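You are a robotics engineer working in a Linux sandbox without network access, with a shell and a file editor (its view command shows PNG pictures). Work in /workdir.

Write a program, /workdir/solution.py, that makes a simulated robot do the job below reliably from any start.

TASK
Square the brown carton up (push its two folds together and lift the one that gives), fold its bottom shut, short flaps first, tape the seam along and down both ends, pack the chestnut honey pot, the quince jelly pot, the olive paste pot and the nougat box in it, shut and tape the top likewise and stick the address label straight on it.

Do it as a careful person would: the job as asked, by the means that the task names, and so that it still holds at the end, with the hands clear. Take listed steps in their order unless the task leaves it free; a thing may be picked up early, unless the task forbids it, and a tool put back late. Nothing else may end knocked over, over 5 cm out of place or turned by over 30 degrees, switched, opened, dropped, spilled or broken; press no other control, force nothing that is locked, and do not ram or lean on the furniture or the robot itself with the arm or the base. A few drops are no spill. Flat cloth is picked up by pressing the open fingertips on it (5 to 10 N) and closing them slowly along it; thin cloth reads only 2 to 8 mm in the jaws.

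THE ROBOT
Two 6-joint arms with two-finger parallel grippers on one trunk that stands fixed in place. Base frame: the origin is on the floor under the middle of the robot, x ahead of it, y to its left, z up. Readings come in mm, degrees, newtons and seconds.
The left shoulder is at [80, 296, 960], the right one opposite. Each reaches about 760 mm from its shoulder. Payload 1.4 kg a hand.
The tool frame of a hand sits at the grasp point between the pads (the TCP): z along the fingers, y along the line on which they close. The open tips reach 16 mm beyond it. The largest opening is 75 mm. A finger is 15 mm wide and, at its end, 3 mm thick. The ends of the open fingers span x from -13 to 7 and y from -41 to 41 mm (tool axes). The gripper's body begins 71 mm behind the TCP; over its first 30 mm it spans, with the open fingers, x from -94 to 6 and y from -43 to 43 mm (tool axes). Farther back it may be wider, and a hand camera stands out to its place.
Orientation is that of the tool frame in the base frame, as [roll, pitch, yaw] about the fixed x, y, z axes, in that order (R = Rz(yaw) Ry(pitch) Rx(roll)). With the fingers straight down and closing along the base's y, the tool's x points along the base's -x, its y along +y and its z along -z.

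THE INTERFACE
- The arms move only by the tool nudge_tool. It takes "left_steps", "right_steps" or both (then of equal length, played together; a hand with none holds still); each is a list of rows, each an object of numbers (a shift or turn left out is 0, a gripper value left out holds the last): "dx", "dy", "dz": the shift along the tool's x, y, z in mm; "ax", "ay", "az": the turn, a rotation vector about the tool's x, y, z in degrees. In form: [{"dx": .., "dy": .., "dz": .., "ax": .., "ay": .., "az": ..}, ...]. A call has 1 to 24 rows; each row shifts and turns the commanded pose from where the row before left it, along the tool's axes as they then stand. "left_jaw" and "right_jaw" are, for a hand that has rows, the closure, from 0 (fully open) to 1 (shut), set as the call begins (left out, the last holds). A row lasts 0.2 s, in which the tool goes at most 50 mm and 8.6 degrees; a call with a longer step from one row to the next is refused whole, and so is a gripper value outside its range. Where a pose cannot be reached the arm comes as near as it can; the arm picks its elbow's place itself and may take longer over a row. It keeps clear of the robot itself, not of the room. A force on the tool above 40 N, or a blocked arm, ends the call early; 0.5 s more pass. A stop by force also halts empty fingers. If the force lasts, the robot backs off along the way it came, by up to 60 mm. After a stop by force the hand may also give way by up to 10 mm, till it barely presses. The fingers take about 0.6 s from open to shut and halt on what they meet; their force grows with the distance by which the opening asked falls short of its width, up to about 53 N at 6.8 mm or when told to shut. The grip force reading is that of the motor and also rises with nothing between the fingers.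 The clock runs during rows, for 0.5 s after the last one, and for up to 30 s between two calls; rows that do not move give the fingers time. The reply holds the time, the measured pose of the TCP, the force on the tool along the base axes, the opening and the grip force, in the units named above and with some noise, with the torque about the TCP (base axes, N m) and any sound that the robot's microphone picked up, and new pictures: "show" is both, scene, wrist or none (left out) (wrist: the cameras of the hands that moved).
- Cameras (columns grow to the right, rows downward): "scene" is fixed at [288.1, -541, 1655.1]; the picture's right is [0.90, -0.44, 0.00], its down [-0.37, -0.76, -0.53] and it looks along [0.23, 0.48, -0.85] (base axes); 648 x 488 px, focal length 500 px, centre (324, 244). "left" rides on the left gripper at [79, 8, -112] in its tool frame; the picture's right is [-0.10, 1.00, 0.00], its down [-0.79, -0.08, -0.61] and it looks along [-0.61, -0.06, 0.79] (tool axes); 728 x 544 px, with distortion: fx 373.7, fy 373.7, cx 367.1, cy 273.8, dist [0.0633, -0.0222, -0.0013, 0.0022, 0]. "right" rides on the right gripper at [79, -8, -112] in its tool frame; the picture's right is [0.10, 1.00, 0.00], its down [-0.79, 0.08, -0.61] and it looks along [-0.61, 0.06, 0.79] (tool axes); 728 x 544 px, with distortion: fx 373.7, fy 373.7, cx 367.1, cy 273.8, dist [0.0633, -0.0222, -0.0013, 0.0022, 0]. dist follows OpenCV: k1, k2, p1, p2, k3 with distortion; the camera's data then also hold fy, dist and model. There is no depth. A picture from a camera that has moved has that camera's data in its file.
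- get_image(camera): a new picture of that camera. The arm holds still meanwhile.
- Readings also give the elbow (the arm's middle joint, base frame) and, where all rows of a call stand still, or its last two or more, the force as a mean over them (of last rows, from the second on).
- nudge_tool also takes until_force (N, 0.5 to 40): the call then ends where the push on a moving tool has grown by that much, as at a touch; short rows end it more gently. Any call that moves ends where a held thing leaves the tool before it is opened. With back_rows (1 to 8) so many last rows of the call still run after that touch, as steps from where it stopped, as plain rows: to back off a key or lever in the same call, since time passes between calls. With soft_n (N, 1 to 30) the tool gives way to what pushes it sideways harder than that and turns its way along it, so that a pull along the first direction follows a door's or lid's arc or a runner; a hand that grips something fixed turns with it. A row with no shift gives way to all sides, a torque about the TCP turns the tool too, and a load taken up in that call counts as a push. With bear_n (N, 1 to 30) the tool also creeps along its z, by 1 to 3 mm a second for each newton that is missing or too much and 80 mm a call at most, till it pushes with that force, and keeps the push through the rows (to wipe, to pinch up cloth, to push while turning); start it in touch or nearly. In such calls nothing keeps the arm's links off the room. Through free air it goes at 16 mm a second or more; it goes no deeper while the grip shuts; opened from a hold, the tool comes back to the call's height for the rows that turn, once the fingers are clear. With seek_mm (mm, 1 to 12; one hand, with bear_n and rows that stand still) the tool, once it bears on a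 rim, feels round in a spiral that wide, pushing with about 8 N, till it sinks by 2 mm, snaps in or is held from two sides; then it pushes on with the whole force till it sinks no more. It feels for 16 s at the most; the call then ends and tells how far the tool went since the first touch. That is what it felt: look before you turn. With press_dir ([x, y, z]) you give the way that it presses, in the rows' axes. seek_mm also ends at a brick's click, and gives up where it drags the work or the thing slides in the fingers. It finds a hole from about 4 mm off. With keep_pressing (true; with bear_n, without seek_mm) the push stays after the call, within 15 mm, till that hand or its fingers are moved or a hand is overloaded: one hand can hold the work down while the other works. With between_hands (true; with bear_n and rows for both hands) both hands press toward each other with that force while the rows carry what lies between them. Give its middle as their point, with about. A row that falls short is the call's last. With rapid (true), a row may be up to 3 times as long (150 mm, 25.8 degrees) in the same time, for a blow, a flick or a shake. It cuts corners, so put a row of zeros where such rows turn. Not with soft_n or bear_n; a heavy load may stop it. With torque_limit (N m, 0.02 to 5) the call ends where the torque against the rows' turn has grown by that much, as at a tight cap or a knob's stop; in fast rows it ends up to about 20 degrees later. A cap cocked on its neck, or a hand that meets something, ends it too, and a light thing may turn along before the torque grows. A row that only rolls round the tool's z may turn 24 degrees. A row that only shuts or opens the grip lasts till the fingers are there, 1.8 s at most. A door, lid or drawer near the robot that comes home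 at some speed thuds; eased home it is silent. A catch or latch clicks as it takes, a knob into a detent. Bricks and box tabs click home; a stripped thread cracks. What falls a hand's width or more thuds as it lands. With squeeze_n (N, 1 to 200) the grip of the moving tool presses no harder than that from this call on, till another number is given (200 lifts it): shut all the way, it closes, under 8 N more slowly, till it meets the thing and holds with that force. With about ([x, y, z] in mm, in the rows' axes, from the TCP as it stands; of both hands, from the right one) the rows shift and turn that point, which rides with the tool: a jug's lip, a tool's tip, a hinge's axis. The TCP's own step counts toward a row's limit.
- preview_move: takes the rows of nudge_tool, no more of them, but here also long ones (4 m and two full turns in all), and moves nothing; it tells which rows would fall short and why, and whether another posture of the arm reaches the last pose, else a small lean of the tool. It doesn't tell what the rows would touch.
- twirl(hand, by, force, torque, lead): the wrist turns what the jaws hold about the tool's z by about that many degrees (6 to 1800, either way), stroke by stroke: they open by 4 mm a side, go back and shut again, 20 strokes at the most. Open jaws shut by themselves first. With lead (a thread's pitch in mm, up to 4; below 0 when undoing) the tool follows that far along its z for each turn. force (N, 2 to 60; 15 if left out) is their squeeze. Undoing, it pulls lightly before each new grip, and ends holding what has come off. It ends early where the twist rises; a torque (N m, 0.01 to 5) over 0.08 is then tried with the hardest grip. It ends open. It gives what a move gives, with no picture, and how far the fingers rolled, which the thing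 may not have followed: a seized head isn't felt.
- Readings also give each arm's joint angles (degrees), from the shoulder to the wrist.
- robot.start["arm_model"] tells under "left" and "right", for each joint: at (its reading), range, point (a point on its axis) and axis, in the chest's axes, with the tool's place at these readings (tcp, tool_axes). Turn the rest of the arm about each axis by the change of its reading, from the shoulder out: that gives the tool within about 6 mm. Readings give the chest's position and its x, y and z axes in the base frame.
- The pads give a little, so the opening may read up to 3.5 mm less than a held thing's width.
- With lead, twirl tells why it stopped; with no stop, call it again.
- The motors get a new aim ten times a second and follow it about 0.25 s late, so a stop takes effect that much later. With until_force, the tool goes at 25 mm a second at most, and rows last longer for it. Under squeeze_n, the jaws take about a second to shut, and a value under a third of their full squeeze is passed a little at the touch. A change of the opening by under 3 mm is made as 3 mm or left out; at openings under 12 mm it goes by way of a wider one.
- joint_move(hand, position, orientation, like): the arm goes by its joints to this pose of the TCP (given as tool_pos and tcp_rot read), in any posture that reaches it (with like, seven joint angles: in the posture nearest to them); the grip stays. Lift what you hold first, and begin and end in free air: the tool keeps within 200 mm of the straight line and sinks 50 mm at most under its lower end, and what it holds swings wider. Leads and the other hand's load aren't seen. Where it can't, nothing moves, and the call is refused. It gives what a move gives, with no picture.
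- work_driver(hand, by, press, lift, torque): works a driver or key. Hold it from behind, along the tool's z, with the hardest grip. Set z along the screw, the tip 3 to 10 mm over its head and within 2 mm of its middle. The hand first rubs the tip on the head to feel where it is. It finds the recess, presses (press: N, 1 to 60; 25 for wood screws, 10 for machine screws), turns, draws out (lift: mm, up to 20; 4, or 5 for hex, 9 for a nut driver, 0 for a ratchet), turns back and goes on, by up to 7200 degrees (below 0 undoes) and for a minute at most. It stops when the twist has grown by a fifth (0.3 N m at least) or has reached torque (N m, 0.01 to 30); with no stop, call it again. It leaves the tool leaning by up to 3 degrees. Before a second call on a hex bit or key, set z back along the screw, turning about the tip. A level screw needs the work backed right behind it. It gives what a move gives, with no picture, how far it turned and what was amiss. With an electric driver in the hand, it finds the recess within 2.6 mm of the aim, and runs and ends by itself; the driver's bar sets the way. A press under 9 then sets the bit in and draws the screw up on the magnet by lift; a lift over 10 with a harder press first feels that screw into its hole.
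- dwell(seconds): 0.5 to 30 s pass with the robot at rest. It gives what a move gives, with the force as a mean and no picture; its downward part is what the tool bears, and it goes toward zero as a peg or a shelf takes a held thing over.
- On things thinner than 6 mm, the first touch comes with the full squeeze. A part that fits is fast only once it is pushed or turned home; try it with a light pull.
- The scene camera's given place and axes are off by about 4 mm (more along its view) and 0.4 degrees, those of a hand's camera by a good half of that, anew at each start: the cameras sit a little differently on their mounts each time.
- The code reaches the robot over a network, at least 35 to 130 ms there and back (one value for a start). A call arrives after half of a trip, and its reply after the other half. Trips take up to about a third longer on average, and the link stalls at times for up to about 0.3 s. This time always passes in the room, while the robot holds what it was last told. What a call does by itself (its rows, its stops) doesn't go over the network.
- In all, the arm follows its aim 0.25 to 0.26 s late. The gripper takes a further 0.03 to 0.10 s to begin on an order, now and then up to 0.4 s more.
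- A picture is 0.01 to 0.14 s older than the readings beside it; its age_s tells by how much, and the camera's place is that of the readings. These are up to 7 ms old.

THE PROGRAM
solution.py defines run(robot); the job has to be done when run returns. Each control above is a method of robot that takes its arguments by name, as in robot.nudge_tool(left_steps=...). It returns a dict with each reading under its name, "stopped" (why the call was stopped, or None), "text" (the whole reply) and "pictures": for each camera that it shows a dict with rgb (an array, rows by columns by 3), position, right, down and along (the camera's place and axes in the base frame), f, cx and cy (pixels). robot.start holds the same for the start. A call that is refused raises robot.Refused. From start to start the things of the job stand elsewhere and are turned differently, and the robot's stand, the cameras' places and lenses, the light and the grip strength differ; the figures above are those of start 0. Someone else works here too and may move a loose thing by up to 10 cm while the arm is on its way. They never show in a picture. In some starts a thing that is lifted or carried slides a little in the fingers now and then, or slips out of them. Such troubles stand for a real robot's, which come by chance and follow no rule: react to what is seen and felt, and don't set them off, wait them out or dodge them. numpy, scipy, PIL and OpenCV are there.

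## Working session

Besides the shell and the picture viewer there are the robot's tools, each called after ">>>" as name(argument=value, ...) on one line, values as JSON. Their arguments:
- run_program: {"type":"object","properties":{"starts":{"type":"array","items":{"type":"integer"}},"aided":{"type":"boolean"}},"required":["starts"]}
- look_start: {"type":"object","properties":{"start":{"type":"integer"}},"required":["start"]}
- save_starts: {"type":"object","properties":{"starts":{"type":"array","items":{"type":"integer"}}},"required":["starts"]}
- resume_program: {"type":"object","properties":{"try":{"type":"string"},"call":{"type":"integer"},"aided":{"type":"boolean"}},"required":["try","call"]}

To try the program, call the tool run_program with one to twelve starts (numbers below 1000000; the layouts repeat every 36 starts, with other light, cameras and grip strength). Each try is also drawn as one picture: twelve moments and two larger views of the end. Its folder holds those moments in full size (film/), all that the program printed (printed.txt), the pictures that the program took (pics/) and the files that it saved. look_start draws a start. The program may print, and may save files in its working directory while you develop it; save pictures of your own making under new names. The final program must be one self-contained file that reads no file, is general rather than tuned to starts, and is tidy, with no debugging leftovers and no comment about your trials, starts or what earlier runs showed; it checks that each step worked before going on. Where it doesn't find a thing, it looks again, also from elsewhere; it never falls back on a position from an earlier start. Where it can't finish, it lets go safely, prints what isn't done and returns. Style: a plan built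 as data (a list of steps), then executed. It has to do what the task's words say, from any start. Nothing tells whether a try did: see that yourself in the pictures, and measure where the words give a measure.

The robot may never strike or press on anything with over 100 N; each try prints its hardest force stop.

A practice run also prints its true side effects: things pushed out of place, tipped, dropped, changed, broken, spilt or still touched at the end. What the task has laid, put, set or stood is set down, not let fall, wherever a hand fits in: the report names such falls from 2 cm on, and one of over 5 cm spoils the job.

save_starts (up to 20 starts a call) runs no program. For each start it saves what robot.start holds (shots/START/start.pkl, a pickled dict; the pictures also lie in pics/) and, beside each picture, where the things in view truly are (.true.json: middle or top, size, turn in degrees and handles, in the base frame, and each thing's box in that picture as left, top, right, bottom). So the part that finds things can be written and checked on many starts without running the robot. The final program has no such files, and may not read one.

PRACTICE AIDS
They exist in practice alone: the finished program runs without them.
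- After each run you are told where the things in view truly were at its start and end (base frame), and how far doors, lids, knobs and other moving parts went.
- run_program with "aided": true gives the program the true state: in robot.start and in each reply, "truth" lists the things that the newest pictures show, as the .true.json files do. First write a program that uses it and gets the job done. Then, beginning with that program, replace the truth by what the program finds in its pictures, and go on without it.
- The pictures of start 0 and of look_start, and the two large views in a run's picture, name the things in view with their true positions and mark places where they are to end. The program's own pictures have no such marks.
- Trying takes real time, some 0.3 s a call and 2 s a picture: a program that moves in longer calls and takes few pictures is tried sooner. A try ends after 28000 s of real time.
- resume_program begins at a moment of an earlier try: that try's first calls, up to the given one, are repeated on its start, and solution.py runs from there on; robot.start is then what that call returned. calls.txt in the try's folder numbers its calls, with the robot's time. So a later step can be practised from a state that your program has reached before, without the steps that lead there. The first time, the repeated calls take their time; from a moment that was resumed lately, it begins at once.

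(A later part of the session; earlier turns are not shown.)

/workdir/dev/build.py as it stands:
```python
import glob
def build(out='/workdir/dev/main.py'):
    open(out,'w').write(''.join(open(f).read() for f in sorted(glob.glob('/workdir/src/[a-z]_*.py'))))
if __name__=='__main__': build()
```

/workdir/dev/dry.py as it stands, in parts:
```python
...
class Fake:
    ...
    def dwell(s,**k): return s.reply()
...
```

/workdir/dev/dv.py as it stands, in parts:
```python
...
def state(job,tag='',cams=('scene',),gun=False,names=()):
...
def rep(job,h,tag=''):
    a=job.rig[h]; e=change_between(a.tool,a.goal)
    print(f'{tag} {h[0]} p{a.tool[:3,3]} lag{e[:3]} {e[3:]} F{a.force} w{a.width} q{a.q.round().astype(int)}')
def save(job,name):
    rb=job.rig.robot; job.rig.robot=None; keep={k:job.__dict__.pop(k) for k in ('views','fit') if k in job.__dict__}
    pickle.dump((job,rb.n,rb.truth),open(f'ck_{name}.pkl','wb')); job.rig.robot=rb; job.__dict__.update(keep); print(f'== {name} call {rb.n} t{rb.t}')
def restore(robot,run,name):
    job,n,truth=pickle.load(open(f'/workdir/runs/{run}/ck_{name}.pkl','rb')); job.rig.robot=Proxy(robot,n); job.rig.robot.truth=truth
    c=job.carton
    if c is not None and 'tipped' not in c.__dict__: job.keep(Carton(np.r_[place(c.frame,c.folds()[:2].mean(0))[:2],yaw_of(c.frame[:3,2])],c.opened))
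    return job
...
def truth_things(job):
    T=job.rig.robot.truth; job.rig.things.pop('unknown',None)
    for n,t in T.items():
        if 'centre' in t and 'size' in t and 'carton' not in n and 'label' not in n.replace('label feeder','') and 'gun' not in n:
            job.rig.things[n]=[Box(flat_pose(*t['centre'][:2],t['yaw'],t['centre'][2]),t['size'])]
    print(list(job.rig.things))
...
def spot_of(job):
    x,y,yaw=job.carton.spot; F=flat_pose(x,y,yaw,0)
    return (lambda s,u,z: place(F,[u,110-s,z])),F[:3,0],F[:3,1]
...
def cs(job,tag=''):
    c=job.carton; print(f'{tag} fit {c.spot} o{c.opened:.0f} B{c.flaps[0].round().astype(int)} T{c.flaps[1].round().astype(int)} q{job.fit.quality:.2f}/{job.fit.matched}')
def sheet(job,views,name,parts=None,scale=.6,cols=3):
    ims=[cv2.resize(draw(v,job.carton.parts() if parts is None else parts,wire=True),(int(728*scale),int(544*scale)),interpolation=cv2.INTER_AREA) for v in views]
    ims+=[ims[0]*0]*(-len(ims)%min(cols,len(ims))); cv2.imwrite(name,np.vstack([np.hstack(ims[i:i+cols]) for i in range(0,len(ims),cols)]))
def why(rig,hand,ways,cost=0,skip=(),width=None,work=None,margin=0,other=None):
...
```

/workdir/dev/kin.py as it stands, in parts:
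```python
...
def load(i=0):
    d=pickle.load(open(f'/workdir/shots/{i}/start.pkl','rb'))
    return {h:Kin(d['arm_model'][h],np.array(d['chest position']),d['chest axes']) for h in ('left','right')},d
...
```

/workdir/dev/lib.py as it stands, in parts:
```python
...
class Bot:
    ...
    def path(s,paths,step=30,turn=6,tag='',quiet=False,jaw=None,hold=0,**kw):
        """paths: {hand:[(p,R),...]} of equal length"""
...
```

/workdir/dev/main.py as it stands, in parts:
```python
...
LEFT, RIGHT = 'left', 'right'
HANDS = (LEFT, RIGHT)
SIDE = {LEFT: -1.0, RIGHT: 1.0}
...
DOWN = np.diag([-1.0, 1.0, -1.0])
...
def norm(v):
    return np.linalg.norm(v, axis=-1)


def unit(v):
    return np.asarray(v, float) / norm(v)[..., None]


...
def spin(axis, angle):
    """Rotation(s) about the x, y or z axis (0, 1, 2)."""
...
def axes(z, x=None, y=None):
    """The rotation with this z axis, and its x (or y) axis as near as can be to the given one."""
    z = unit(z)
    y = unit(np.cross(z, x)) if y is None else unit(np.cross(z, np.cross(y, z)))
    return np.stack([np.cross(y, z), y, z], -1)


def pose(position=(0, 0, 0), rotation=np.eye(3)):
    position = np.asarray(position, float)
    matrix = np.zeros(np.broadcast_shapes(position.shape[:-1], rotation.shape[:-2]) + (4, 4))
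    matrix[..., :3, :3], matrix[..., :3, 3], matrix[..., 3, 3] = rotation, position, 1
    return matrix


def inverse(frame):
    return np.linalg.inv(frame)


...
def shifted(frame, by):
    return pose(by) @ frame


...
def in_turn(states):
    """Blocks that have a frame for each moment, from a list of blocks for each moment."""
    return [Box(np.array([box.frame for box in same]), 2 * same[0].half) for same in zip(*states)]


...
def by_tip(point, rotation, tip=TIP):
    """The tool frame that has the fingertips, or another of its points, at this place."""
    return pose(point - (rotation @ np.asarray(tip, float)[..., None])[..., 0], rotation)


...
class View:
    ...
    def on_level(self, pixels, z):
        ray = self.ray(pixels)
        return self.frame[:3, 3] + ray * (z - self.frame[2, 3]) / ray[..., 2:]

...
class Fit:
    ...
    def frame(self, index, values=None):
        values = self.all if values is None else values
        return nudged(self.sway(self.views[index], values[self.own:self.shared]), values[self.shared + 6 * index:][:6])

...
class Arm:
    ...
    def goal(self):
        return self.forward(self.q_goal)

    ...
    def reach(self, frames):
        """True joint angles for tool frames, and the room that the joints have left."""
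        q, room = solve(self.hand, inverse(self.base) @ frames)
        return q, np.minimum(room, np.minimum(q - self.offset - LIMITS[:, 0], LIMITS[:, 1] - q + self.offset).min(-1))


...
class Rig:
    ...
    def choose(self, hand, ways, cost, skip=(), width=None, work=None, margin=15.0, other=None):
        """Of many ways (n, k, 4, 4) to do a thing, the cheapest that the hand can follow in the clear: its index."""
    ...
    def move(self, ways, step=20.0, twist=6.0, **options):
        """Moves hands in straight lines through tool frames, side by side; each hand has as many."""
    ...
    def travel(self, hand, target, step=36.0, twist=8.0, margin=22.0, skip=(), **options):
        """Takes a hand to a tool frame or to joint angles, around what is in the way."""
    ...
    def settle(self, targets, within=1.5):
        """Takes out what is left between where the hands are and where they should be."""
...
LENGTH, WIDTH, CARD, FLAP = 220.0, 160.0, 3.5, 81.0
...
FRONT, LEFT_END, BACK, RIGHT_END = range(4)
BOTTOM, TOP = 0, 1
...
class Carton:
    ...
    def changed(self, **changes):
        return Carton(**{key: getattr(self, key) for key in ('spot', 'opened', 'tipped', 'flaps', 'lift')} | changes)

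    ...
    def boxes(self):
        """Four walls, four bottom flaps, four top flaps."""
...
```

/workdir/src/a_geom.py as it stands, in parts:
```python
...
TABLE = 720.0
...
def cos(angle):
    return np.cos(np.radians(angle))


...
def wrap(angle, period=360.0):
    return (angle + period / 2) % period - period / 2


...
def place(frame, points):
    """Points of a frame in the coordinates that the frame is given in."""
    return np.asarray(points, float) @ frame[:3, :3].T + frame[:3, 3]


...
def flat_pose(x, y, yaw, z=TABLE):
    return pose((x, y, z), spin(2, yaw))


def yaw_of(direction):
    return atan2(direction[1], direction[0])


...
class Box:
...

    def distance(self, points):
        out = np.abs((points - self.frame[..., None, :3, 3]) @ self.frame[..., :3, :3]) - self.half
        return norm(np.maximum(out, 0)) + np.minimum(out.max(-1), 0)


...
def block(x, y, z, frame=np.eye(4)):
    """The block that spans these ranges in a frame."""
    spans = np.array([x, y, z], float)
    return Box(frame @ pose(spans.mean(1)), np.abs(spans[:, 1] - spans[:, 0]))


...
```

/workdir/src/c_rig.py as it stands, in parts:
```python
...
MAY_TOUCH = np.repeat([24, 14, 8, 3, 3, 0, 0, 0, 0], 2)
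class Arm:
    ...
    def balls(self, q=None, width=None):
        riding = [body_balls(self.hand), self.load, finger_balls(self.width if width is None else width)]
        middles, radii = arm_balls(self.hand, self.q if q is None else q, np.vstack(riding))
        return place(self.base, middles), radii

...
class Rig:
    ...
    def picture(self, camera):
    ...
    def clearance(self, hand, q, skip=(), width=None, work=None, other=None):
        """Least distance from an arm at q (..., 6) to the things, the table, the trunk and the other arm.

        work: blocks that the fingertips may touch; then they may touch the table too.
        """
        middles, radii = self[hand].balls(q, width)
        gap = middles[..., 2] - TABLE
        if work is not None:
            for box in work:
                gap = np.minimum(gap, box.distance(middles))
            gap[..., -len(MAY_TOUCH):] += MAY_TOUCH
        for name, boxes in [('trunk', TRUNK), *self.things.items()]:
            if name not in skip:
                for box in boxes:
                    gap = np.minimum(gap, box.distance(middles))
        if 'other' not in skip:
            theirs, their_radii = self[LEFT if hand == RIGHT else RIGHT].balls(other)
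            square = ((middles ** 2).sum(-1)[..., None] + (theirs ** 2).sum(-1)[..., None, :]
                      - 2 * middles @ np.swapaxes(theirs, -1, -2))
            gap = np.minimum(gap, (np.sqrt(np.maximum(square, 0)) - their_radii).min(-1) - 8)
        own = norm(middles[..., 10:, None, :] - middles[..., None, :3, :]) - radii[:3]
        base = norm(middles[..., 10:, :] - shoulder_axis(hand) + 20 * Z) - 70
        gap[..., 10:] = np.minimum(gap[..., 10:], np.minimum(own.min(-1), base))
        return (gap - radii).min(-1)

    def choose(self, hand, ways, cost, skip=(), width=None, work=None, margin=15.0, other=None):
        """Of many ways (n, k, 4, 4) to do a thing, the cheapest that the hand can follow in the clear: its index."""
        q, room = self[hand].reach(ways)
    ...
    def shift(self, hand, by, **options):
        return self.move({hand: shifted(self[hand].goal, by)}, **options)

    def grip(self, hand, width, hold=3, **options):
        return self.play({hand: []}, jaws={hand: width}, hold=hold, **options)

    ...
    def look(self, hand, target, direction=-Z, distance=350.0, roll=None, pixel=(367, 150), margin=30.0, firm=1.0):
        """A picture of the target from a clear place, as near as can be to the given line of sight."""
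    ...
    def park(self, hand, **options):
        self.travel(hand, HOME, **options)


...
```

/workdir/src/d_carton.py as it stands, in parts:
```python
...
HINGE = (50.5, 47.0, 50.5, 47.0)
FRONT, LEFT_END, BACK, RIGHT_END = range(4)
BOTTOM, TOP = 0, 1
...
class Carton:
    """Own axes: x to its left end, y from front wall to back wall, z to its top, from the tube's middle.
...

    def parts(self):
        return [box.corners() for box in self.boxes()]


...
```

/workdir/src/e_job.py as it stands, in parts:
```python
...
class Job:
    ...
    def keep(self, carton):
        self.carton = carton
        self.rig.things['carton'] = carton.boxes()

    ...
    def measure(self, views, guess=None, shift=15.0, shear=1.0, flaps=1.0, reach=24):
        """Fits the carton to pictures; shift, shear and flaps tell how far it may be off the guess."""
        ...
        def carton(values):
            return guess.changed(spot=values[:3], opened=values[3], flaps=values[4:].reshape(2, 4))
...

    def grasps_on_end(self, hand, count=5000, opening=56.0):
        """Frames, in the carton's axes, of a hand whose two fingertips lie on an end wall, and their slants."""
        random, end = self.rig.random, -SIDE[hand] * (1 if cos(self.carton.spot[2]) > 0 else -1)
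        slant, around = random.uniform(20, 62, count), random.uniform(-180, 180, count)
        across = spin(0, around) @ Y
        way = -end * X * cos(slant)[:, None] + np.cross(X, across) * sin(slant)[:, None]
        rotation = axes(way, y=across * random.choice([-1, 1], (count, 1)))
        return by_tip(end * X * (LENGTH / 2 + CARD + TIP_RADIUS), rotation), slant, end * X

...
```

>>> resume_program(try="036_start5", call=129, aided=true)

```text
start 5: the program ran to its end; ended at 242 s after 32 calls; force stops 0; side effects: none; picture: runs/037_start5/film.png
truly, at the start (base frame, mm): brown carton middle [368.0, -72.0, 722.0], turned -85.0 degrees; chestnut honey pot middle [424.0, 147.0, 753.0], turned -100.0 degrees; brown carton inside top [324.0, -76.0, 803.0], turned -85.0 degrees; quince jelly pot middle [435.0, 317.0, 753.0], turned -91.0 degrees; olive paste pot middle [496.0, 233.0, 753.0], turned 62.0 degrees; nougat box middle [328.0, 273.0, 755.0], turned -130.0 degrees; address label middle [591.0, 113.0, 795.0], turned -116.0 degrees; brown carton left bottom flap middle [279.0, -49.0, 728.0], turned to 0.0 degrees (shut 90.0, open 0.0); brown carton front bottom flap middle [277.0, -79.0, 722.0], turned to 0.0 degrees (shut 90.0, open 0.0); brown carton left wall middle [366.0, -42.0, 728.0], turned to 2.0 degrees (shut 90.0, open 0.0); brown carton left top flap middle [453.0, -35.0, 728.0], turned to 0.0 degrees (shut 90.0, open 0.0); brown carton back bottom flap middle [290.0, -239.0, 731.0], turned to 0.0 degrees (shut 90.0, open 0.0); brown carton front top flap middle [459.0, -65.0, 722.0], turned to 0.0 degrees (shut 90.0, open 0.0); brown carton back wall middle [381.0, -232.0, 731.0], turned to 178.0 degrees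 (shut 90.0, open 0.0); brown carton right bottom flap middle [296.0, -269.0, 725.0], turned to -0.0 degrees (shut 90.0, open 0.0); brown carton right wall middle [383.0, -262.0, 725.0], turned to 2.0 degrees (shut 90.0, open 0.0)
truly, at the end (base frame, mm): brown carton middle [445.0, -20.0, 722.0], turned -99.0 degrees; chestnut honey pot middle [423.0, 150.0, 753.0], turned -101.0 degrees; quince jelly pot middle [435.0, 317.0, 753.0], turned -91.0 degrees; olive paste pot middle [496.0, 233.0, 753.0], turned 62.0 degrees; nougat box middle [328.0, 273.0, 755.0], turned -130.0 degrees; address label middle [601.0, 128.0, 795.0], turned -119.0 degrees; brown carton back bottom flap middle [338.0, -106.0, 850.0], turned to -1.1 degrees (shut 90.0, open 0.0); brown carton back wall middle [428.0, -120.0, 850.0], turned to 129.2 degrees (shut 90.0, open 0.0); brown carton right bottom flap middle [333.0, -165.0, 786.0], turned to 3.9 degrees (shut 90.0, open 0.0); brown carton back top flap middle [518.0, -134.0, 854.0], turned to -4.8 degrees (shut 90.0, open 0.0); brown carton right wall middle [419.0, -180.0, 785.0], turned to 50.8 degrees (shut 90.0, open 0.0); brown carton right top flap middle [506.0, -194.0, 785.0], turned to -0.0 degrees (shut 90.0, open 0.0); brown carton left bottom flap middle [367.0, 53.0, 787.0], turned to 0.1 degrees (shut 90.0, open 0.0); brown carton left wall middle [453.0, 40.0, 787.0], turned to 50.8 degrees (shut 90.0, open 0.0); brown carton front bottom flap middle [354.0, -6.0, 722.0], turned to 1.3 degrees (shut 90.0, open 0.0)
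truly, parts that move: brown carton left bottom flap turns from 90 (shut) to 0 (open) degrees: 0 at the start, 0 to 0.1 on the way, 0.1 at the end; brown carton front bottom flap turns from 90 (shut) to 0 (open) degrees: 0 at the start, -8.7 to 1.6 on the way, 1.3 at the end; brown carton left wall turns from 90 (shut) to 0 (open) degrees: 2 at the start, 2 to 89.3 on the way, 50.8 at the end; brown carton left top flap turns from 90 (shut) to 0 (open) degrees: 0 at the start, 0 to 3.3 on the way, 3.3 at the end; brown carton back bottom flap turns from 90 (shut) to 0 (open) degrees: 0 at the start, -2.3 to 0 on the way, -1.1 at the end; brown carton front top flap turns from 90 (shut) to 0 (open) degrees: 0 at the start, -0.6 to 2.4 on the way, -0.6 at the end; brown carton back wall turns from 90 (shut) to 0 (open) degrees: 178 at the start, 52 to 178 on the way, 129.2 at the end; brown carton right bottom flap turns from 90 (shut) to 0 (open) degrees: -0 at the start, -0 to 16.3 on the way, 3.9 at the end
4 -17.3] [ 0.2  4.9 -1.1] F[-3.9  7.8 11.3] w55.1 q[ 21  38 138 -62  55 -71]
 r p[ 470.5 -184.5  805.5] lag[-8.3  7.   1.3] [1.  0.2 2.5] F[ 0.9 -8.2  1.2] w56.4 q[ -6  53 135 -71  38  85]
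1 6 #142 | bB-1 fB0 lB0 rB5 C[471, -56, 722] y-85 t0 lw89 bT-5 rT-0
 l p[473.3  66.9 823.8] lag[-16.3  -8.4 -17.4] [-0.5  5.5 -2.7] F[-3.2 10.4 12.5] w55.1 q[ 22  39 137 -62  57 -71]
 r p[ 475.4 -183.2  803.9] lag[-13.5  11.7   2.9] [2.  0.3 4.4] F[  0.5 -11.8   2.4] w56.4 q[ -5  53 135 -72  40  85]
1 12 #144 | bB-1 lB0 rB5 C[471, -57, 722] y-85 t0 lw89 bT-5 fT0 rT-0
 l p[464.   71.  821.9] lag[ -7.  -12.5   4.5] [-2.   0.6 -3.2] F[ 1.6  4.4 -3.5] w55.9 q[ 22  35 138 -55  58 -70]
 r p[ 474.4 -179.8  824.6] lag[-12.5   8.4   2.3] [1.8 1.2 3.7] F[ 1.8 -5.3 -3.9] w56.4 q[ -5  48 137 -70  40  85]
2 12 #146 | bB-1 lB0 rB5 C[470, -53, 722] y-85 t0 lw89 bT-5 fT0 rT-0
 l p[446.4  63.  872.2] lag[ -7.7 -15.   10. ] [-4.2  1.4 -2.9] F[-1.2  6.9 -2.4] w55.6 q[ 21  21 120  -2  50 -60]
 r p[ 451.3 -189.1  879.1] lag[-10.    7.1   6. ] [2.6 2.6 1.7] F[-0.4 -7.4 -3.9] w56.4 q[ -6  24 130  -7  41  80]
4 12 #148 | bB-1 fB0 lB0 rB5 C[467, -53, 722] y-87 t0 lw86 bT-5 rT-0
 l p[431.6  45.5 896.7] lag[-10.6  -8.    3.2] [-2.4  3.1 -1.3] F[-2.5  4.3  0.6] w55.9 q[ 20  31  94  34  38 -53]
 r p[ 425.3 -195.   903.4] lag[-3.1  2.5  1.1] [1.2 1.7 0. ] F[-3.6 -2.5  0.8] w56.4 q[ -7  26 112  42  43  78]
6 12 #150 | bB-1 fB0 lB0 rB5 C[441, -34, 732] y-93 t5 lw72 bT-5 rT-0
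 l p[406.6  28.5 873.5] lag[-3.6 -1.7  1.2] [-0.7  1.   0. ] F[-5.5  1.   0.2] w55.9 q[ 19  54  67  68  25 -53]
 r p[ 408.  -200.6  884.6] lag[-4.7 -2.6 -4.8] [-1.3  2.2  0. ] F[-2.   0.6  1.8] w56.4 q[-8 41 96 72 45 78]
8 12 #152 | bB-1 fB2 lB0 rB5 C[444, -26, 724] y-97 t2 lw56 bT-5 rT-0
 l p[404.   28.5 856.1] lag[-1.1 -1.7 -1.4] [-0.8 -0.2 -0. ] F[-0.9 -1.1  1.2] w55.9 q[ 19  56  68  66  25 -53]
 r p[ 405.1 -203.4  873.9] lag[ -1.8   0.2 -14.1] [-2.  -0.5  1.1] F[-2.3 -8.9 14.3] w55.9 q[-9 43 97 72 45 79]
9 12 #154 | bB-1 fB1 lB0 rB4 C[444, -20, 724] y-99 t1 lw51 bT-5 fT-0 rT-0
 l p[404.9  58.  857.1] lag[-2.   0.8 -2.3] [ 0.   0.  -0.2] F[ 1.  -0.1 -0.1] w55.9 q[ 16  56  69  73  25 -61]
 r p[ 407.1 -232.6  861.3] lag[-3.7 -2.6 -1.5] [-0.8  0.5  0.7] F[-3.1  2.4  2.1] w56.4 q[-13  46  94  73  48  74]
10 0 #156 | bB-1 lB0 rB4 C[444, -20, 724] y-99 t1 lw44 bT-5 lT3 rT-0
up #161 | bB-1 fB1 lB0 rB4 C[445, -20, 722] y-99 t0 lw51 bT-5 rT-0
 fit [386.2 -90.2  -9.4] o87 B[ 3  0 -5  4] T[ 0  0 -2  1] q0.26/35
== standing call 161 t241.7
```

```bash
cd /workdir; ls runs/037_start5 runs/037_start5/pics | head -60; head -c 900 runs/037_start5/printed.txt; cat dev/montage.py dev/crop.py
```

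```text
runs/037_start5:
a.png
calls.txt
ck_lying.pkl
ck_standing.pkl
film
film.png
pics
printed.txt
solution.py

runs/037_start5/pics:
162_scene.json
162_scene.png
166_right.json
166_right.png
167_scene.json
167_scene.png
174_scene.json
174_scene.png
176_scene.json
176_scene.png
178_scene.json
178_scene.png
180_scene.json
180_scene.png
182_scene.json
182_scene.png
184_scene.json
184_scene.png
186_scene.json
186_scene.png
188_scene.json
188_scene.png
190_scene.json
190_scene.png
195_right.json
195_right.png
196_scene.json
196_scene.png
['carton', 'chestnut honey pot', 'quince jelly pot', 'olive paste pot', 'nougat box', 'label feeder', 'gun']
rest #134 | bB-1 fB-0 lB0 rB5 C[472, -56, 722] y-87 t0 lw81 bT-5 fT0 rT-0
 fit [465.3 -58.    2.5] o83 B[-1  0  0  4] T[ 0  0 -2  0] q0.82/95
== lying call 134 t203.3
left [14.2  2.3 55.7] [ 44.4 -81.8 -36.6] [-36.6 -83.6 -40.8]
right [13.7 21.4 17.9] [ 59.8  76.1 -25.3] [-25.3  73.4 -63. ]
 l p[465.4  68.8 823.3] lag[ -9.    1.8 -16.9] [1.1 4.3 0.4] F[-2.   3.2  9. ] w55.4 q[ 20  38 138 -62  52 -72]
 r p[ 465.1 -186.2  807.7] lag[-2.6  2.8 -0.9] [0.2 0.4 0.6] F[ 0.9 -3.8  1.2] w56.4 q[ -7  53 135 -70  35  84]
1 0 #140 | bB-1 fB0 lB0 rB5 C[470, -56, 722] y-85 t0 lw89 bT-5 rT-0
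 l p[469.2  68.  823.7] lag[-12.4  -3.4 -17.3] [ 0.2  4.9 -1.1] F[-3.9  7.8 11.3] w55.1 q[ 21  38 138 -62  55 -71]
 r p[ 470.5 -184.5  805.5] lag[-8.3  7.   1.3] [1.  0.2 2.5] F[ 0.9 -8.2  1.2] w56.4 q[ -6  import sys, cv2, numpy as np
def montage(files, cols, w=None, labels=None):
    ims=[cv2.imread(f) if isinstance(f,str) else f for f in files]
    if w is None: w=ims[0].shape[1]
    h=int(w*ims[0].shape[0]/ims[0].shape[1])
    ims=[cv2.resize(i,(w,h),interpolation=cv2.INTER_AREA if i.shape[1]>w else cv2.INTER_CUBIC) for i in ims]
    for k,i in enumerate(ims):
        t=labels[k] if labels else (files[k].split('/')[-1] if isinstance(files[k],str) else str(k))
        cv2.putText(i,t,(4,16),0,0.5,(0,0,0),3);cv2.putText(i,t,(4,16),0,0.5,(0,255,255),1)
    while len(ims)%cols: ims.append(np.zeros_like(ims[0]))
    return np.vstack([np.hstack(ims[r:r+cols]) for r in range(0,len(ims),cols)])
if __name__=='__main__':
    out,cols,w=sys.argv[1],int(sys.argv[2]),int(sys.argv[3])
    cv2.imwrite(out,montage(sys.argv[4:],cols,w))
import sys,cv2,numpy as np
sys.path.insert(0,'/workdir/dev')
from montage import montage
def crop(f,x0,y0,w,h,s,grid=20):
    im=cv2.imread(f); im=cv2.copyMakeBorder(im,0,600,0,600,0)[y0:y0+h,x0:x0+w]
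    im=cv2.resize(im,None,fx=s,fy=s,interpolation=cv2.INTER_CUBIC)
    im=(255*(im/255.)**0.75).astype(np.uint8)
    for x in range((x0//grid+1)*grid,x0+w,grid):
        X=int((x-x0+.5)*s); cv2.line(im,(X,0),(X,6),(0,255,255)); cv2.putText(im,str(x),(X-12,17),0,0.35,(0,255,255))
    for y in range((y0//grid+1)*grid,y0+h,grid):
        Y=int((y-y0+.5)*s); cv2.line(im,(0,Y),(6,Y),(0,255,255)); cv2.putText(im,str(y),(8,Y+4),0,0.35,(0,255,255))
    return im
if __name__=='__main__':
    out,cols,w,h,s=sys.argv[1],*map(int,sys.argv[2:5]),float(sys.argv[5]); ims=[]
    for a in sys.argv[6:]:
        f,x,y=a.split(','); ims.append(crop(f,int(x),int(y),w,h,s,20 if s>=2 else 50))
    cv2.imwrite(out,montage(ims,cols,labels=['']*len(ims)))
```

```bash
cd /workdir; P=runs/037_start5/pics; python dev/crop.py v/a.png 3 380 330 1.3 $P/167_scene.png,130,60 $P/176_scene.png,130,60 $P/180_scene.png,130,60 $P/182_scene.png,130,60 $P/184_scene.png,130,60 $P/196_scene.png,130,60
```

```text
(no output)
```

View /workdir/v/a.png

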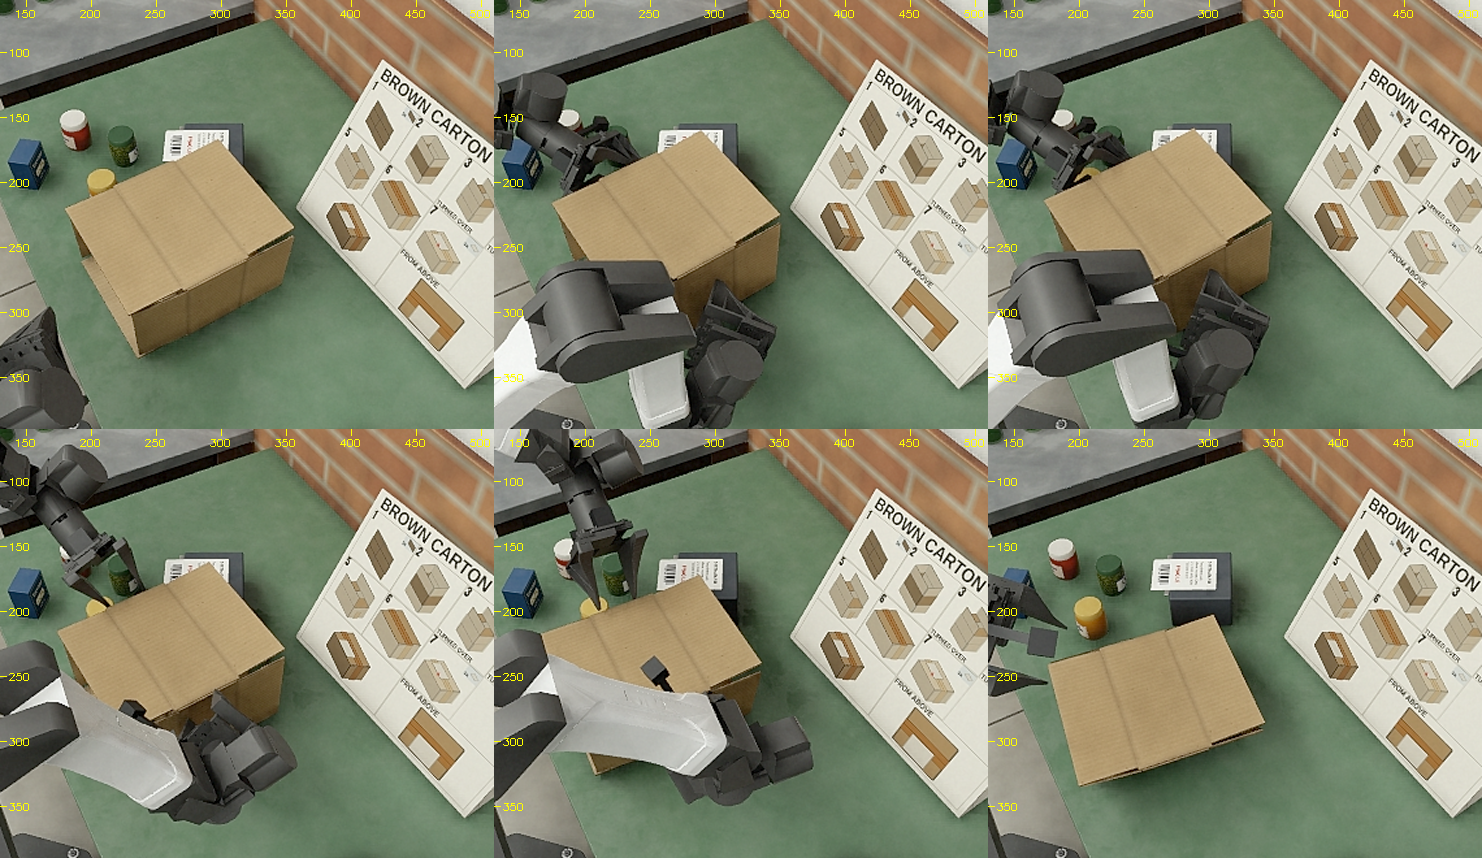

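```bash
cd /workdir; cat > solution.py <<'E'
import sys; sys.path.insert(0,'/workdir/dev')
from dv import *
def run(robot):
    job=restore(robot,'037_start5','lying'); rig=job.rig
    c=job.carton.changed(opened=90); P,t,l=spot_of(job); n=3000; work=c.boxes()
    def pick(h,z,y,spread):
        s=-3.5-5 if h==LEFT else 228.5; out=l*-SIDE[h]
        zz=unit(unit(z)+rig.random.normal(0,spread,(n,3))); R=axes(zz,y=y*rig.random.choice([-1,1],(n,1))+rig.random.normal(0,spread,(n,3)))
        W=by_tip(np.array([P(s,0,835)+out*22,P(s,0,835),P(s,0,870)]),R[:,None]); k=rig.choose(h,W,100*norm(zz-unit(z)),('carton','other'),0,work); print(h,rig.chosen,W[k,0,:3,2]*100,W[k,0,:3,0]*100); return W[k]
    L=pick(LEFT,-l*1-Z*.6,t,.15); rig.travel(LEFT,L[0],jaws={LEFT:0},margin=15); rig.settle({LEFT:L[0]})
    for name,z,y,pre in (('perp',l-Z*.1,t,10),('xz',l-Z*.8,t,10),('yz',l-Z*.8,Z+l*.8,10),('xz20',l-Z*.8,t,22)):
        W=pick(RIGHT,z,y,.12); rig.travel(RIGHT,W[0],jaws={RIGHT:0},margin=12); rig.settle({RIGHT:W[0]})
        def go(k,p): rig.move({LEFT:shifted(L[k],-l*p),RIGHT:shifted(W[k],l*p)},step=8)
        go(1,pre); rep(job,LEFT); rep(job,RIGHT); go(2,pre); rep(job,LEFT); rep(job,RIGHT); state(job,name); rig.robot.dwell(seconds=3); state(job,'3s')
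        go(1,pre); go(0,0); state(job,'free')
E
python dev/dry.py 2>&1 | grep -v '^ *[~^]\|File\|Traceback' | tail -8
```

```text
left [29.5 20.3  3.8] [  3.1 -85.4 -51.9] [ -6.2  51.7 -85.4]
right [15.4 15.1 29.3] [  0.5  96.3 -27.1] [-13.5  26.9  95.4]
right [31.4 21.6  0.6] [ -3.5  78.1 -62.3] [13.9 62.1 77.1]
right [25.7 19.2  1.2] [ -3.3  77.5 -63.1] [-99.7  -6.7  -3. ]
right [33.3 21.7  0.8] [ -2.9  77.9 -62.7] [ 9.4 62.6 77.4]
DRY OK 0.3
```

>>> resume_program(try="037_start5", call=134, aided=true)

```text
start 5: the program ran to its end; ended at 272 s after 46 calls; force stops 0; side effects: none; picture: runs/038_start5/film.png
truly, at the start (base frame, mm): brown carton middle [368.0, -72.0, 722.0], turned -85.0 degrees; chestnut honey pot middle [424.0, 147.0, 753.0], turned -100.0 degrees; brown carton inside top [324.0, -76.0, 803.0], turned -85.0 degrees; quince jelly pot middle [435.0, 317.0, 753.0], turned -91.0 degrees; olive paste pot middle [496.0, 233.0, 753.0], turned 62.0 degrees; nougat box middle [328.0, 273.0, 755.0], turned -130.0 degrees; address label middle [591.0, 113.0, 795.0], turned -116.0 degrees; brown carton left bottom flap middle [279.0, -49.0, 728.0], turned to 0.0 degrees (shut 90.0, open 0.0); brown carton front bottom flap middle [277.0, -79.0, 722.0], turned to 0.0 degrees (shut 90.0, open 0.0); brown carton left wall middle [366.0, -42.0, 728.0], turned to 2.0 degrees (shut 90.0, open 0.0); brown carton left top flap middle [453.0, -35.0, 728.0], turned to 0.0 degrees (shut 90.0, open 0.0); brown carton back bottom flap middle [290.0, -239.0, 731.0], turned to 0.0 degrees (shut 90.0, open 0.0); brown carton front top flap middle [459.0, -65.0, 722.0], turned to 0.0 degrees (shut 90.0, open 0.0); brown carton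 back wall middle [381.0, -232.0, 731.0], turned to 178.0 degrees (shut 90.0, open 0.0); brown carton right bottom flap middle [296.0, -269.0, 725.0], turned to -0.0 degrees (shut 90.0, open 0.0); brown carton right wall middle [383.0, -262.0, 725.0], turned to 2.0 degrees (shut 90.0, open 0.0)
truly, at the end (base frame, mm): brown carton middle [455.0, -28.0, 722.0], turned -97.0 degrees; chestnut honey pot middle [424.0, 147.0, 753.0], turned -100.0 degrees; brown carton inside top [410.0, -22.0, 804.0], turned -97.0 degrees; quince jelly pot middle [435.0, 317.0, 753.0], turned -91.0 degrees; olive paste pot middle [496.0, 233.0, 753.0], turned 62.0 degrees; nougat box middle [328.0, 273.0, 755.0], turned -130.0 degrees; address label middle [601.0, 128.0, 795.0], turned -119.0 degrees; brown carton left wall middle [467.0, 65.0, 802.0], turned to 77.0 degrees (shut 90.0, open 0.0); brown carton right top flap middle [524.0, -168.0, 801.0], turned to -0.0 degrees (shut 90.0, open 0.0); brown carton right wall middle [438.0, -157.0, 801.0], turned to 77.0 degrees (shut 90.0, open 0.0); brown carton left bottom flap middle [380.0, 76.0, 802.0], turned to 0.1 degrees (shut 90.0, open 0.0); brown carton back wall middle [450.0, -64.0, 882.0], turned to 103.0 degrees (shut 90.0, open 0.0); brown carton right bottom flap middle [352.0, -142.0, 802.0], turned to 4.6 degrees (shut 90.0, open 0.0); brown carton back top flap middle [540.0, -75.0, 885.0], turned to -4.9 degrees (shut 90.0, open 0.0); label feeder middle [623.0, 116.0, 757.0], turned -119.0 degrees; brown carton back bottom flap middle [359.0, -52.0, 882.0], turned to -0.9 degrees (shut 90.0, open 0.0)
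truly, parts that move: brown carton left bottom flap turns from 90 (shut) to 0 (open) degrees: 0 at the start, 0 to 0.1 on the way, 0.1 at the end; brown carton front bottom flap turns from 90 (shut) to 0 (open) degrees: 0 at the start, 0 to 0.4 on the way, 0.4 at the end; brown carton left wall turns from 90 (shut) to 0 (open) degrees: 2 at the start, 2 to 91.2 on the way, 77 at the end; brown carton left top flap turns from 90 (shut) to 0 (open) degrees: 0 at the start, 0 to 12.6 on the way, 9 at the end; brown carton back bottom flap turns from 90 (shut) to 0 (open) degrees: 0 at the start, -0.9 to 0 on the way, -0.9 at the end; brown carton front top flap turns from 90 (shut) to 0 (open) degrees: 0 at the start, -4.2 to 0.5 on the way, -4.1 at the end; brown carton back wall turns from 90 (shut) to 0 (open) degrees: 178 at the start, 88.8 to 178 on the way, 103 at the end; brown carton right bottom flap turns from 90 (shut) to 0 (open) degrees: -0 at the start, -0 to 5.4 on the way, 4.6 at the end
6] [-3.  -0.3 -1.9] F[ 0.2  5.8 -2.6] w0.0 q[ 16  34  99  22  39 -55]
 r p[ 471.7 -179.4  872. ] lag[-2.   3.   2.9] [0.1 0.2 0.4] F[ 2.5 -8.4 -1. ] w0.0 q[-7 57 87 58 17 60]
perp #142 | bB-1 lB0 rB5 C[477, -53, 738] y-88 t9 lw82 bT-5 lT13 rT-0
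3s #144 | bB-1 lB0 rB5 C[477, -53, 738] y-88 t9 lw82 bT-5 lT13 rT-0
free #147 | bB-1 lB0 rB5 C[477, -55, 722] y-87 t0 lw81 bT-5 lT13 rT-0
right [31.4 21.6  0.6] [ -3.5  78.1 -62.3] [13.9 62.1 77.1]
 l p[458.8  72.6 833.3] lag[  1.3 -11.8   5.7] [-2.9 -0.9 -1.6] F[-3.8  8.6  1.2] w0.0 q[ 15  37 102  17  38 -56]
 r p[ 471.5 -179.1  838.3] lag[-0.9  5.4  5.1] [ 1.8  0.5 -0. ] F[ 0.9 -8.  -1.1] w0.0 q[-5 47 95 47 41 88]
 l p[464.1  72.6 864.7] lag[ -4.  -11.8   9.3] [-3.2 -0.3 -1.8] F[ 0.3  5.5 -2.5] w0.0 q[ 15  34  98  23  39 -56]
 r p[ 472.7 -179.4  869.2] lag[-2.1  5.7  9.2] [2.1 0.6 0.1] F[-0.4 -7.1 -2.8] w0.0 q[-5 43 94 52 41 89]
xz #153 | bB-1 lB0 rB5 C[471, -48, 724] y-90 t1 lw87 bT-5 lT13 rT-0
3s #155 | bB-1 lB0 rB5 C[471, -48, 724] y-90 t1 lw87 bT-5 lT13 rT-0
free #158 | bB-1 lB0 rB5 C[472, -49, 722] y-89 t0 lw80 bT-5 lT13 rT-0
right [25.7 19.2  1.2] [ -3.3  77.5 -63.1] [-99.7  -6.7  -3. ]
 l p[458.9  69.  836.4] lag[ 1.2 -8.2  2.6] [-1.5 -0.7 -0.8] F[-4.6  5.2  1. ] w0.0 q[ 15  37 101  17  37 -56]
 r p[ 467.1 -181.5  837.3] lag[1.3 6.5 4.6] [ 1.4 -0.  -0.2] F[ 5.1 -6.4 -0.1] w0.0 q[ 0 51 79 55 41 -7]
 l p[462.2  65.9 867.3] lag[-2.1 -5.1  6.7] [-1.3  0.3 -0.9] F[-0.5  3.6 -2.6] w0.0 q[ 16  34  99  21  37 -56]
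 r p[ 470.2 -181.   870.5] lag[-1.8  5.9  6.4] [ 1.8  0.8 -0.3] F[ 1.  -3.4 -1.4] w0.0 q[ 0 48 76 60 41 -7]
yz #164 | bB-1 lB0 rB5 C[472, -49, 738] y-89 t9 lw77 bT-5 lT13 rT-0
3s #166 | bB-1 lB0 rB5 C[472, -49, 738] y-89 t9 lw77 bT-5 lT12 rT-0
free #169 | bB-1 lB0 rB5 C[471, -49, 722] y-89 t0 lw79 bT-5 lT12 rT-0
right [33.3 21.7  0.8] [ -2.9  77.9 -62.7] [ 9.4 62.6 77.4]
 l p[460.8  53.3 837.7] lag[-0.2 -4.5  1.3] [-0.8 -0.  -0.5] F[-4.6  3.   1.8] w0.0 q[ 17  38 101  14  37 -53]
 r p[ 467.9 -164.3  837.3] lag[2.1 2.6 6.2] [ 1.5 -0.  -0.5] F[ 4.1 -3.5 -2. ] w0.0 q[-3 46 96 44 41 89]
 l p[464.5  51.2 869.2] lag[-3.8 -2.3  4.8] [-0.6  0.3 -0.6] F[ 0.4  0.7 -2.3] w0.0 q[ 17  35  98  19  37 -53]
 r p[ 469.7 -163.7  871.5] lag[0.3 2.  6.9] [ 1.2  0.4 -0.2] F[ 0.7 -1.4 -2.7] w0.0 q[-3 42 95 49 40 89]
xz20 #175 | bB-1 lB0 rB5 C[466, -33, 769] y-91 t25 lw52 bT-5 fT-4 lT10 rT-0
3s #177 | bB-1 lB0 rB5 C[466, -33, 769] y-91 t25 lw52 bT-5 fT-4 lT10 rT-0
free #180 | lB0 rB5 C[455, -28, 722] y-97 t0 lw77 bT-5 lT9 rT-0
```

```bash
cd /workdir; python - <<'E'
s=open('src/e_job.py').read()
s=s[:s.index('    def grasps_on_end')]
s+='''    def pinches(self, carton, end, wall, count, depth=20.0):
        """Tool frames, in the carton's own axes, that pinch a flap at its free edge; and their slants."""
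        random, flap = self.rig.random, carton.boxes()[4 + 4 * end + wall]
        along, slant = random.uniform(-1, 1, count) * (flap.half[0] - 22), random.uniform(-62, 62, count)
        rotation = spin(1, slant) @ DOWN @ spin(2, random.choice([0, 180], count))
        at = np.outer(along, X) + (FLAP / 2 - depth) * Z
        return inverse(carton.frame) @ flap.frame @ pose(at, rotation), slant, along

    def turning(self, start, goal, lift=20.0):
        shares = np.r_[0, np.linspace(0, 1, 7), 1]
        return [start.changed(spot=start.spot + share * (goal.spot - start.spot), lift=lift * (0 < k < len(shares) - 1),
                              tipped=start.tipped + share * (goal.tipped - start.tipped)) for k, share in enumerate(shares)]
'''
open('src/e_job.py','w').write(s)
E
python dev/build.py; cat > /tmp/t.py <<'E'
import sys; sys.path.insert(0,'/workdir/dev')
from dv import *
job,_,_=pickle.load(open('/workdir/runs/037_start5/ck_lying.pkl','rb')); rig=job.rig; VERBOSE[0]=False
rig.things={}
for c0 in ((465,-58,2),(430,-200,0),(400,-130,0),(495,-130,0)):
  c=job.carton.changed(spot=c0,opened=90,flaps=np.zeros((2,4)))
  for wall in (RIGHT_END,BACK,LEFT_END):
    for h in HANDS:
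      o=f'{c0} {wall} {h[0]}'
      for g in ((350,-120,0),(420,-120,0),(400,-120,40),(400,-120,-40)):
        st=job.turning(c,c.changed(spot=g,tipped=90)); G,sl,al=job.pinches(c,BOTTOM,wall,1500); W=np.array([s.frame for s in st])@G[:,None]
        try: k=rig.choose(h,W,.1*abs(sl),('other',),30,in_turn([s.boxes() for s in st])); o+=f' | {rig.chosen.round()} s{sl[k]:.0f} a{al[k]:.0f}'
        except Trouble: o+=' | -'
      if o.count('-')-str(c0).count('-')<4 or '[' in o: print(o)
E
python /tmp/t.py
```

```text
(495, -130, 0) 2 l | [ 3.  8. 58.] s-50 a6 | - | [ 4.  9. 52.] s-53 a13 | -
```

```bash
cd /workdir; cat > /tmp/t.py <<'E'
import sys; sys.path.insert(0,'/workdir/dev')
from dv import *
job,_,_=pickle.load(open('/workdir/runs/037_start5/ck_lying.pkl','rb')); rig=job.rig
rig.things={}
c=job.carton.changed(spot=(465,-130,0),opened=90,flaps=np.zeros((2,4)))
for wall,h in ((RIGHT_END,RIGHT),(BACK,RIGHT),(BACK,LEFT),(LEFT_END,LEFT)):
    st=job.turning(c,c.changed(spot=(400,-120,0),tipped=90)); G,sl,al=job.pinches(c,BOTTOM,wall,1500); W=np.array([s.frame for s in st])@G[:,None]
    print(wall,h); why(rig,h,W,0,('other',),30,in_turn([s.boxes() for s in st]))
    q,room=rig[h].reach(W)
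    for k in (0,4,8): ok=room[:,k]>3; print('  slants ok at',k,np.histogram(sl[ok],range(-60,61,20))[0])
E
python /tmp/t.py
```

```text
3 right
 WHY right reach 0 of 1500 per pt [229 230 357 498 575 549 464 382 403]
  best room [-18.1  -8.1  11.1  32.5  38.3  17.4  -0.7 -17.3 -12.7] [  21.3   48.4  172.9 -102.6  108.8   10.1]
  slants ok at 0 [149  64   0   0   0   0]
  slants ok at 4 [102 134 114 111  93  19]
  slants ok at 8 [  0   0  34 111 121 126]
2 right
 WHY right reach 0 of 1500 per pt [   0    4  914 1027  988  928  845  600  693]
  best room [-22.3 -17.4  27.9  47.2  59.   37.2  16.2 -22.7  -9.1] [ 31.7  59.7  13.8  99.   76.5 -57.3]
  slants ok at 0 [0 0 0 0 0 0]
  slants ok at 4 [ 11  82 152 220 260 242]
  slants ok at 8 [  0   0  10 160 260 242]
2 left
 WHY left reach 2 of 1500 per pt [494 571 747 582 319 203 111  39  52]
  clear per pt [0 0 0 0 0 0 0 0 0]
  gaps [-4.2 -4.2 -4.2 -4.2 -4.2 -4.2 -4.2 -4.2 -4.2] z [ 53.1 -84.7   0. ] [  0.  -84.7 -53.1] [(-4, 'trunk', 0, 'pt', 0, 'ball', 7), (-4, 'work', 6, 'pt', 1, 'ball', 26), (-3, 'work', 5, 'pt', 6, 'ball', 26)]
  slants ok at 0 [ 65 130 163 125   0   0]
  slants ok at 4 [109 121  71  11   0   0]
  slants ok at 8 [48  0  0  0  0  0]
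1 left
 WHY left reach 0 of 1500 per pt [359 366 470 549 525 460 351 266 283]
  best room [ -8.5  -6.4  27.   38.8  51.2  29.9  10.6 -13.4  -5.3] [ 41.3  52.8  28.8 100.4  88.5  41.3]
  slants ok at 0 [  0   0   0 100 120 125]
  slants ok at 4 [ 68 112 112 121  91  21]
  slants ok at 8 [119 112  41   0   0   0]
```

```bash
cd /workdir; python - <<'E'
def sub(f,a,b):
    s=open(f).read(); assert s.count(a)==1,(f,a,s.count(a)); open(f,'w').write(s.replace(a,b))
sub('src/c_rig.py','''        gap[..., 10:] = np.minimum(gap[..., 10:], np.minimum(own.min(-1), base))
''','''        gap[..., 10:] = np.minimum(gap[..., 10:], np.minimum(own.min(-1), base))
        load = slice(-len(MAY_TOUCH) - len(self[hand].load), -len(MAY_TOUCH))
        forearm = norm(middles[..., load, None, :] - middles[..., None, 3:10, :]) - radii[3:10]
        gap[..., load] = np.minimum(gap[..., load], forearm.min(-1))
''')
sub('src/a_geom.py','''    def distance(self, points):''','''    def balls(self, radius):
        """Balls (x, y, z, radius) on a grid that fills the block."""
        inner = np.maximum(self.half - 0.6 * radius, 0)
        grid = np.meshgrid(*[np.linspace(-h, h, int(np.ceil(h / radius / 1.1)) + 1) for h in inner])
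        middles = place(self.frame, np.reshape(grid, (3, -1)).T)
        return np.c_[middles, np.full(len(middles), radius)]

    def distance(self, points):''')
sub('src/d_carton.py','''    def parts(self):''','''    def balls(self, frame):
        """Balls along the tube's edges and across its walls, in the axes of a frame."""
        folds = self.folds()
        ring = np.vstack([np.linspace(a, b, 4, endpoint=False) for a, b in zip(folds, np.roll(folds, -1, 0))])
        ends = HINGE[FRONT] - 6 + FLAP * cos(self.flaps.min(1))
        middles = np.vstack([ring + z * Z for z in np.linspace(-ends[BOTTOM], ends[TOP], 5)])
        return np.c_[place(inverse(frame) @ self.frame, middles), np.full(len(middles), 14)]

    def parts(self):''')
s=open('src/e_job.py').read()
s=s[:s.index('    def turning')]
open('src/e_job.py','w').write(s)
E
python dev/build.py; cat > solution.py <<'E'
import sys; sys.path.insert(0,'/workdir/dev')
from dv import *
def run(robot):
    job=restore(robot,'037_start5','standing'); rig=job.rig; truth_things(job)
    v=rig.picture('scene'); a,b=v.on_level([[357,218],[465,358]],TABLE); print(a,b)
    rig.things['leaflet']=[block((0,200),(-215,215),(0,120),flat_pose(*((a+b)/2)[:2],yaw_of(a-b)-90)),block((50,150),(-215,215),(120,280),flat_pose(*((a+b)/2)[:2],yaw_of(a-b)-90))]
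    job.keep(Carton((439,-22,-9),51))
    vs=[rig.look(RIGHT,job.carton.frame[:3,3],unit(X+Y*.4-Z*1.2),380),v]; job.measure(vs,shear=6,flaps=3); cs(job); save(job,'lying')
    c=job.carton; n=4000; best=[]
    for wall in (RIGHT_END,LEFT_END):
        G,sl,al=job.pinches(c,BOTTOM,wall,n); yaw=rig.random.uniform(-180,180,n); spot=np.array([390,-150])
        E0=c.changed(spot=(0,0,0),tipped=90).frame; E=pose(np.r_[spot,0],spin(2,yaw))@E0
        W=np.stack([c.frame@G@pose(-Z*45),c.frame@G,pose(Z*60)@c.frame@G,pose(Z*40)@E@G,E@G,E@G@pose(-Z*45)],1)
        q,room=rig[RIGHT].reach(W); ok=room.min(1)>5
        try:
            k0=rig.clearance(RIGHT,q[ok,:2],('carton',),30,c.boxes()).min(1); cost=.3*abs(wrap(yaw[ok],180))+3*np.maximum(15-k0,0)+3*np.maximum(15-room[ok].min(1),0)+1e3*(k0<0); k=np.where(ok)[0][cost.argmin()]
            print(wall,ok.sum(),cost.min(),sl[k],al[k],yaw[k],q[k,1],q[k,4]); best.append((cost.min(),W[k],c.changed(spot=np.r_[spot,yaw[k]],tipped=90)))
        except ValueError: pass
    _,W,end=min(best,key=lambda b:b[0]); h=RIGHT
    rig.travel(h,W[0],jaws={h:30},margin=15); rig.settle({h:W[0]}); rig.move({h:W[1]},step=10); rig.settle({h:W[1]}); rep(job,h,'at')
    rig.grip(h,0,hold=5,squeeze_n=30); rep(job,h,'shut'); state(job)
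    rig.move({h:W[2]},step=10); rep(job,h,'up'); rig.shift(h,-Z*15,step=5); rep(job,h,'down'); rig.shift(h,Z*15,step=5); rep(job,h,'up'); state(job); save(job,'lifted')
    rig[h].load=c.balls(W[1]); del rig.things['carton']
    rig.travel(h,W[3],step=22,twist=6,margin=15); rep(job,h,'turned'); state(job)
    rig.move({h:W[4]},step=6); rep(job,h,'set'); state(job); rig[h].load=np.zeros((0,4)); job.keep(end)
    rig.grip(h,30,hold=4); rig.move({h:W[5]}); rig.park(h)
    vs=[rig.look(RIGHT,job.carton.frame[:3,3],unit(X*.3+Y*.5-Z),420)]+state(job,'up'); job.measure(vs,shear=8,flaps=3,reach=36); cs(job); save(job,'standing'); sheet(job,vs,'a.png')
E
python dev/dry.py 2>&1 | grep -v '^ *[~^]\|File\|Traceback' | tail -12
```

```text
['carton', 'chestnut honey pot', 'quince jelly pot', 'olive paste pot', 'nougat box', 'label feeder', 'gun']
[710.6 -30.8 720. ] [ 704.1 -433.8  720. ]
 fit [439. -22.  -9.] o51 B[0 0 0 0] T[0 0 0 0] q1.00/100
== lying call 164 t0
1 514 27.337830566994825 60.40506100366565 27.453381579977325 -165.1737205035394 [  64.3   30.7  138.   -32.8  107.9 -103.1] [ 37.9 -12.  134.2  19.4 139.8  43.6]
== lifted call 172 t0
 fit [ 390.  -150.  -165.2] o51 B[0 0 0 0] T[0 0 0 0] q1.00/100
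== standing call 183 t0
DRY OK 1.7
```

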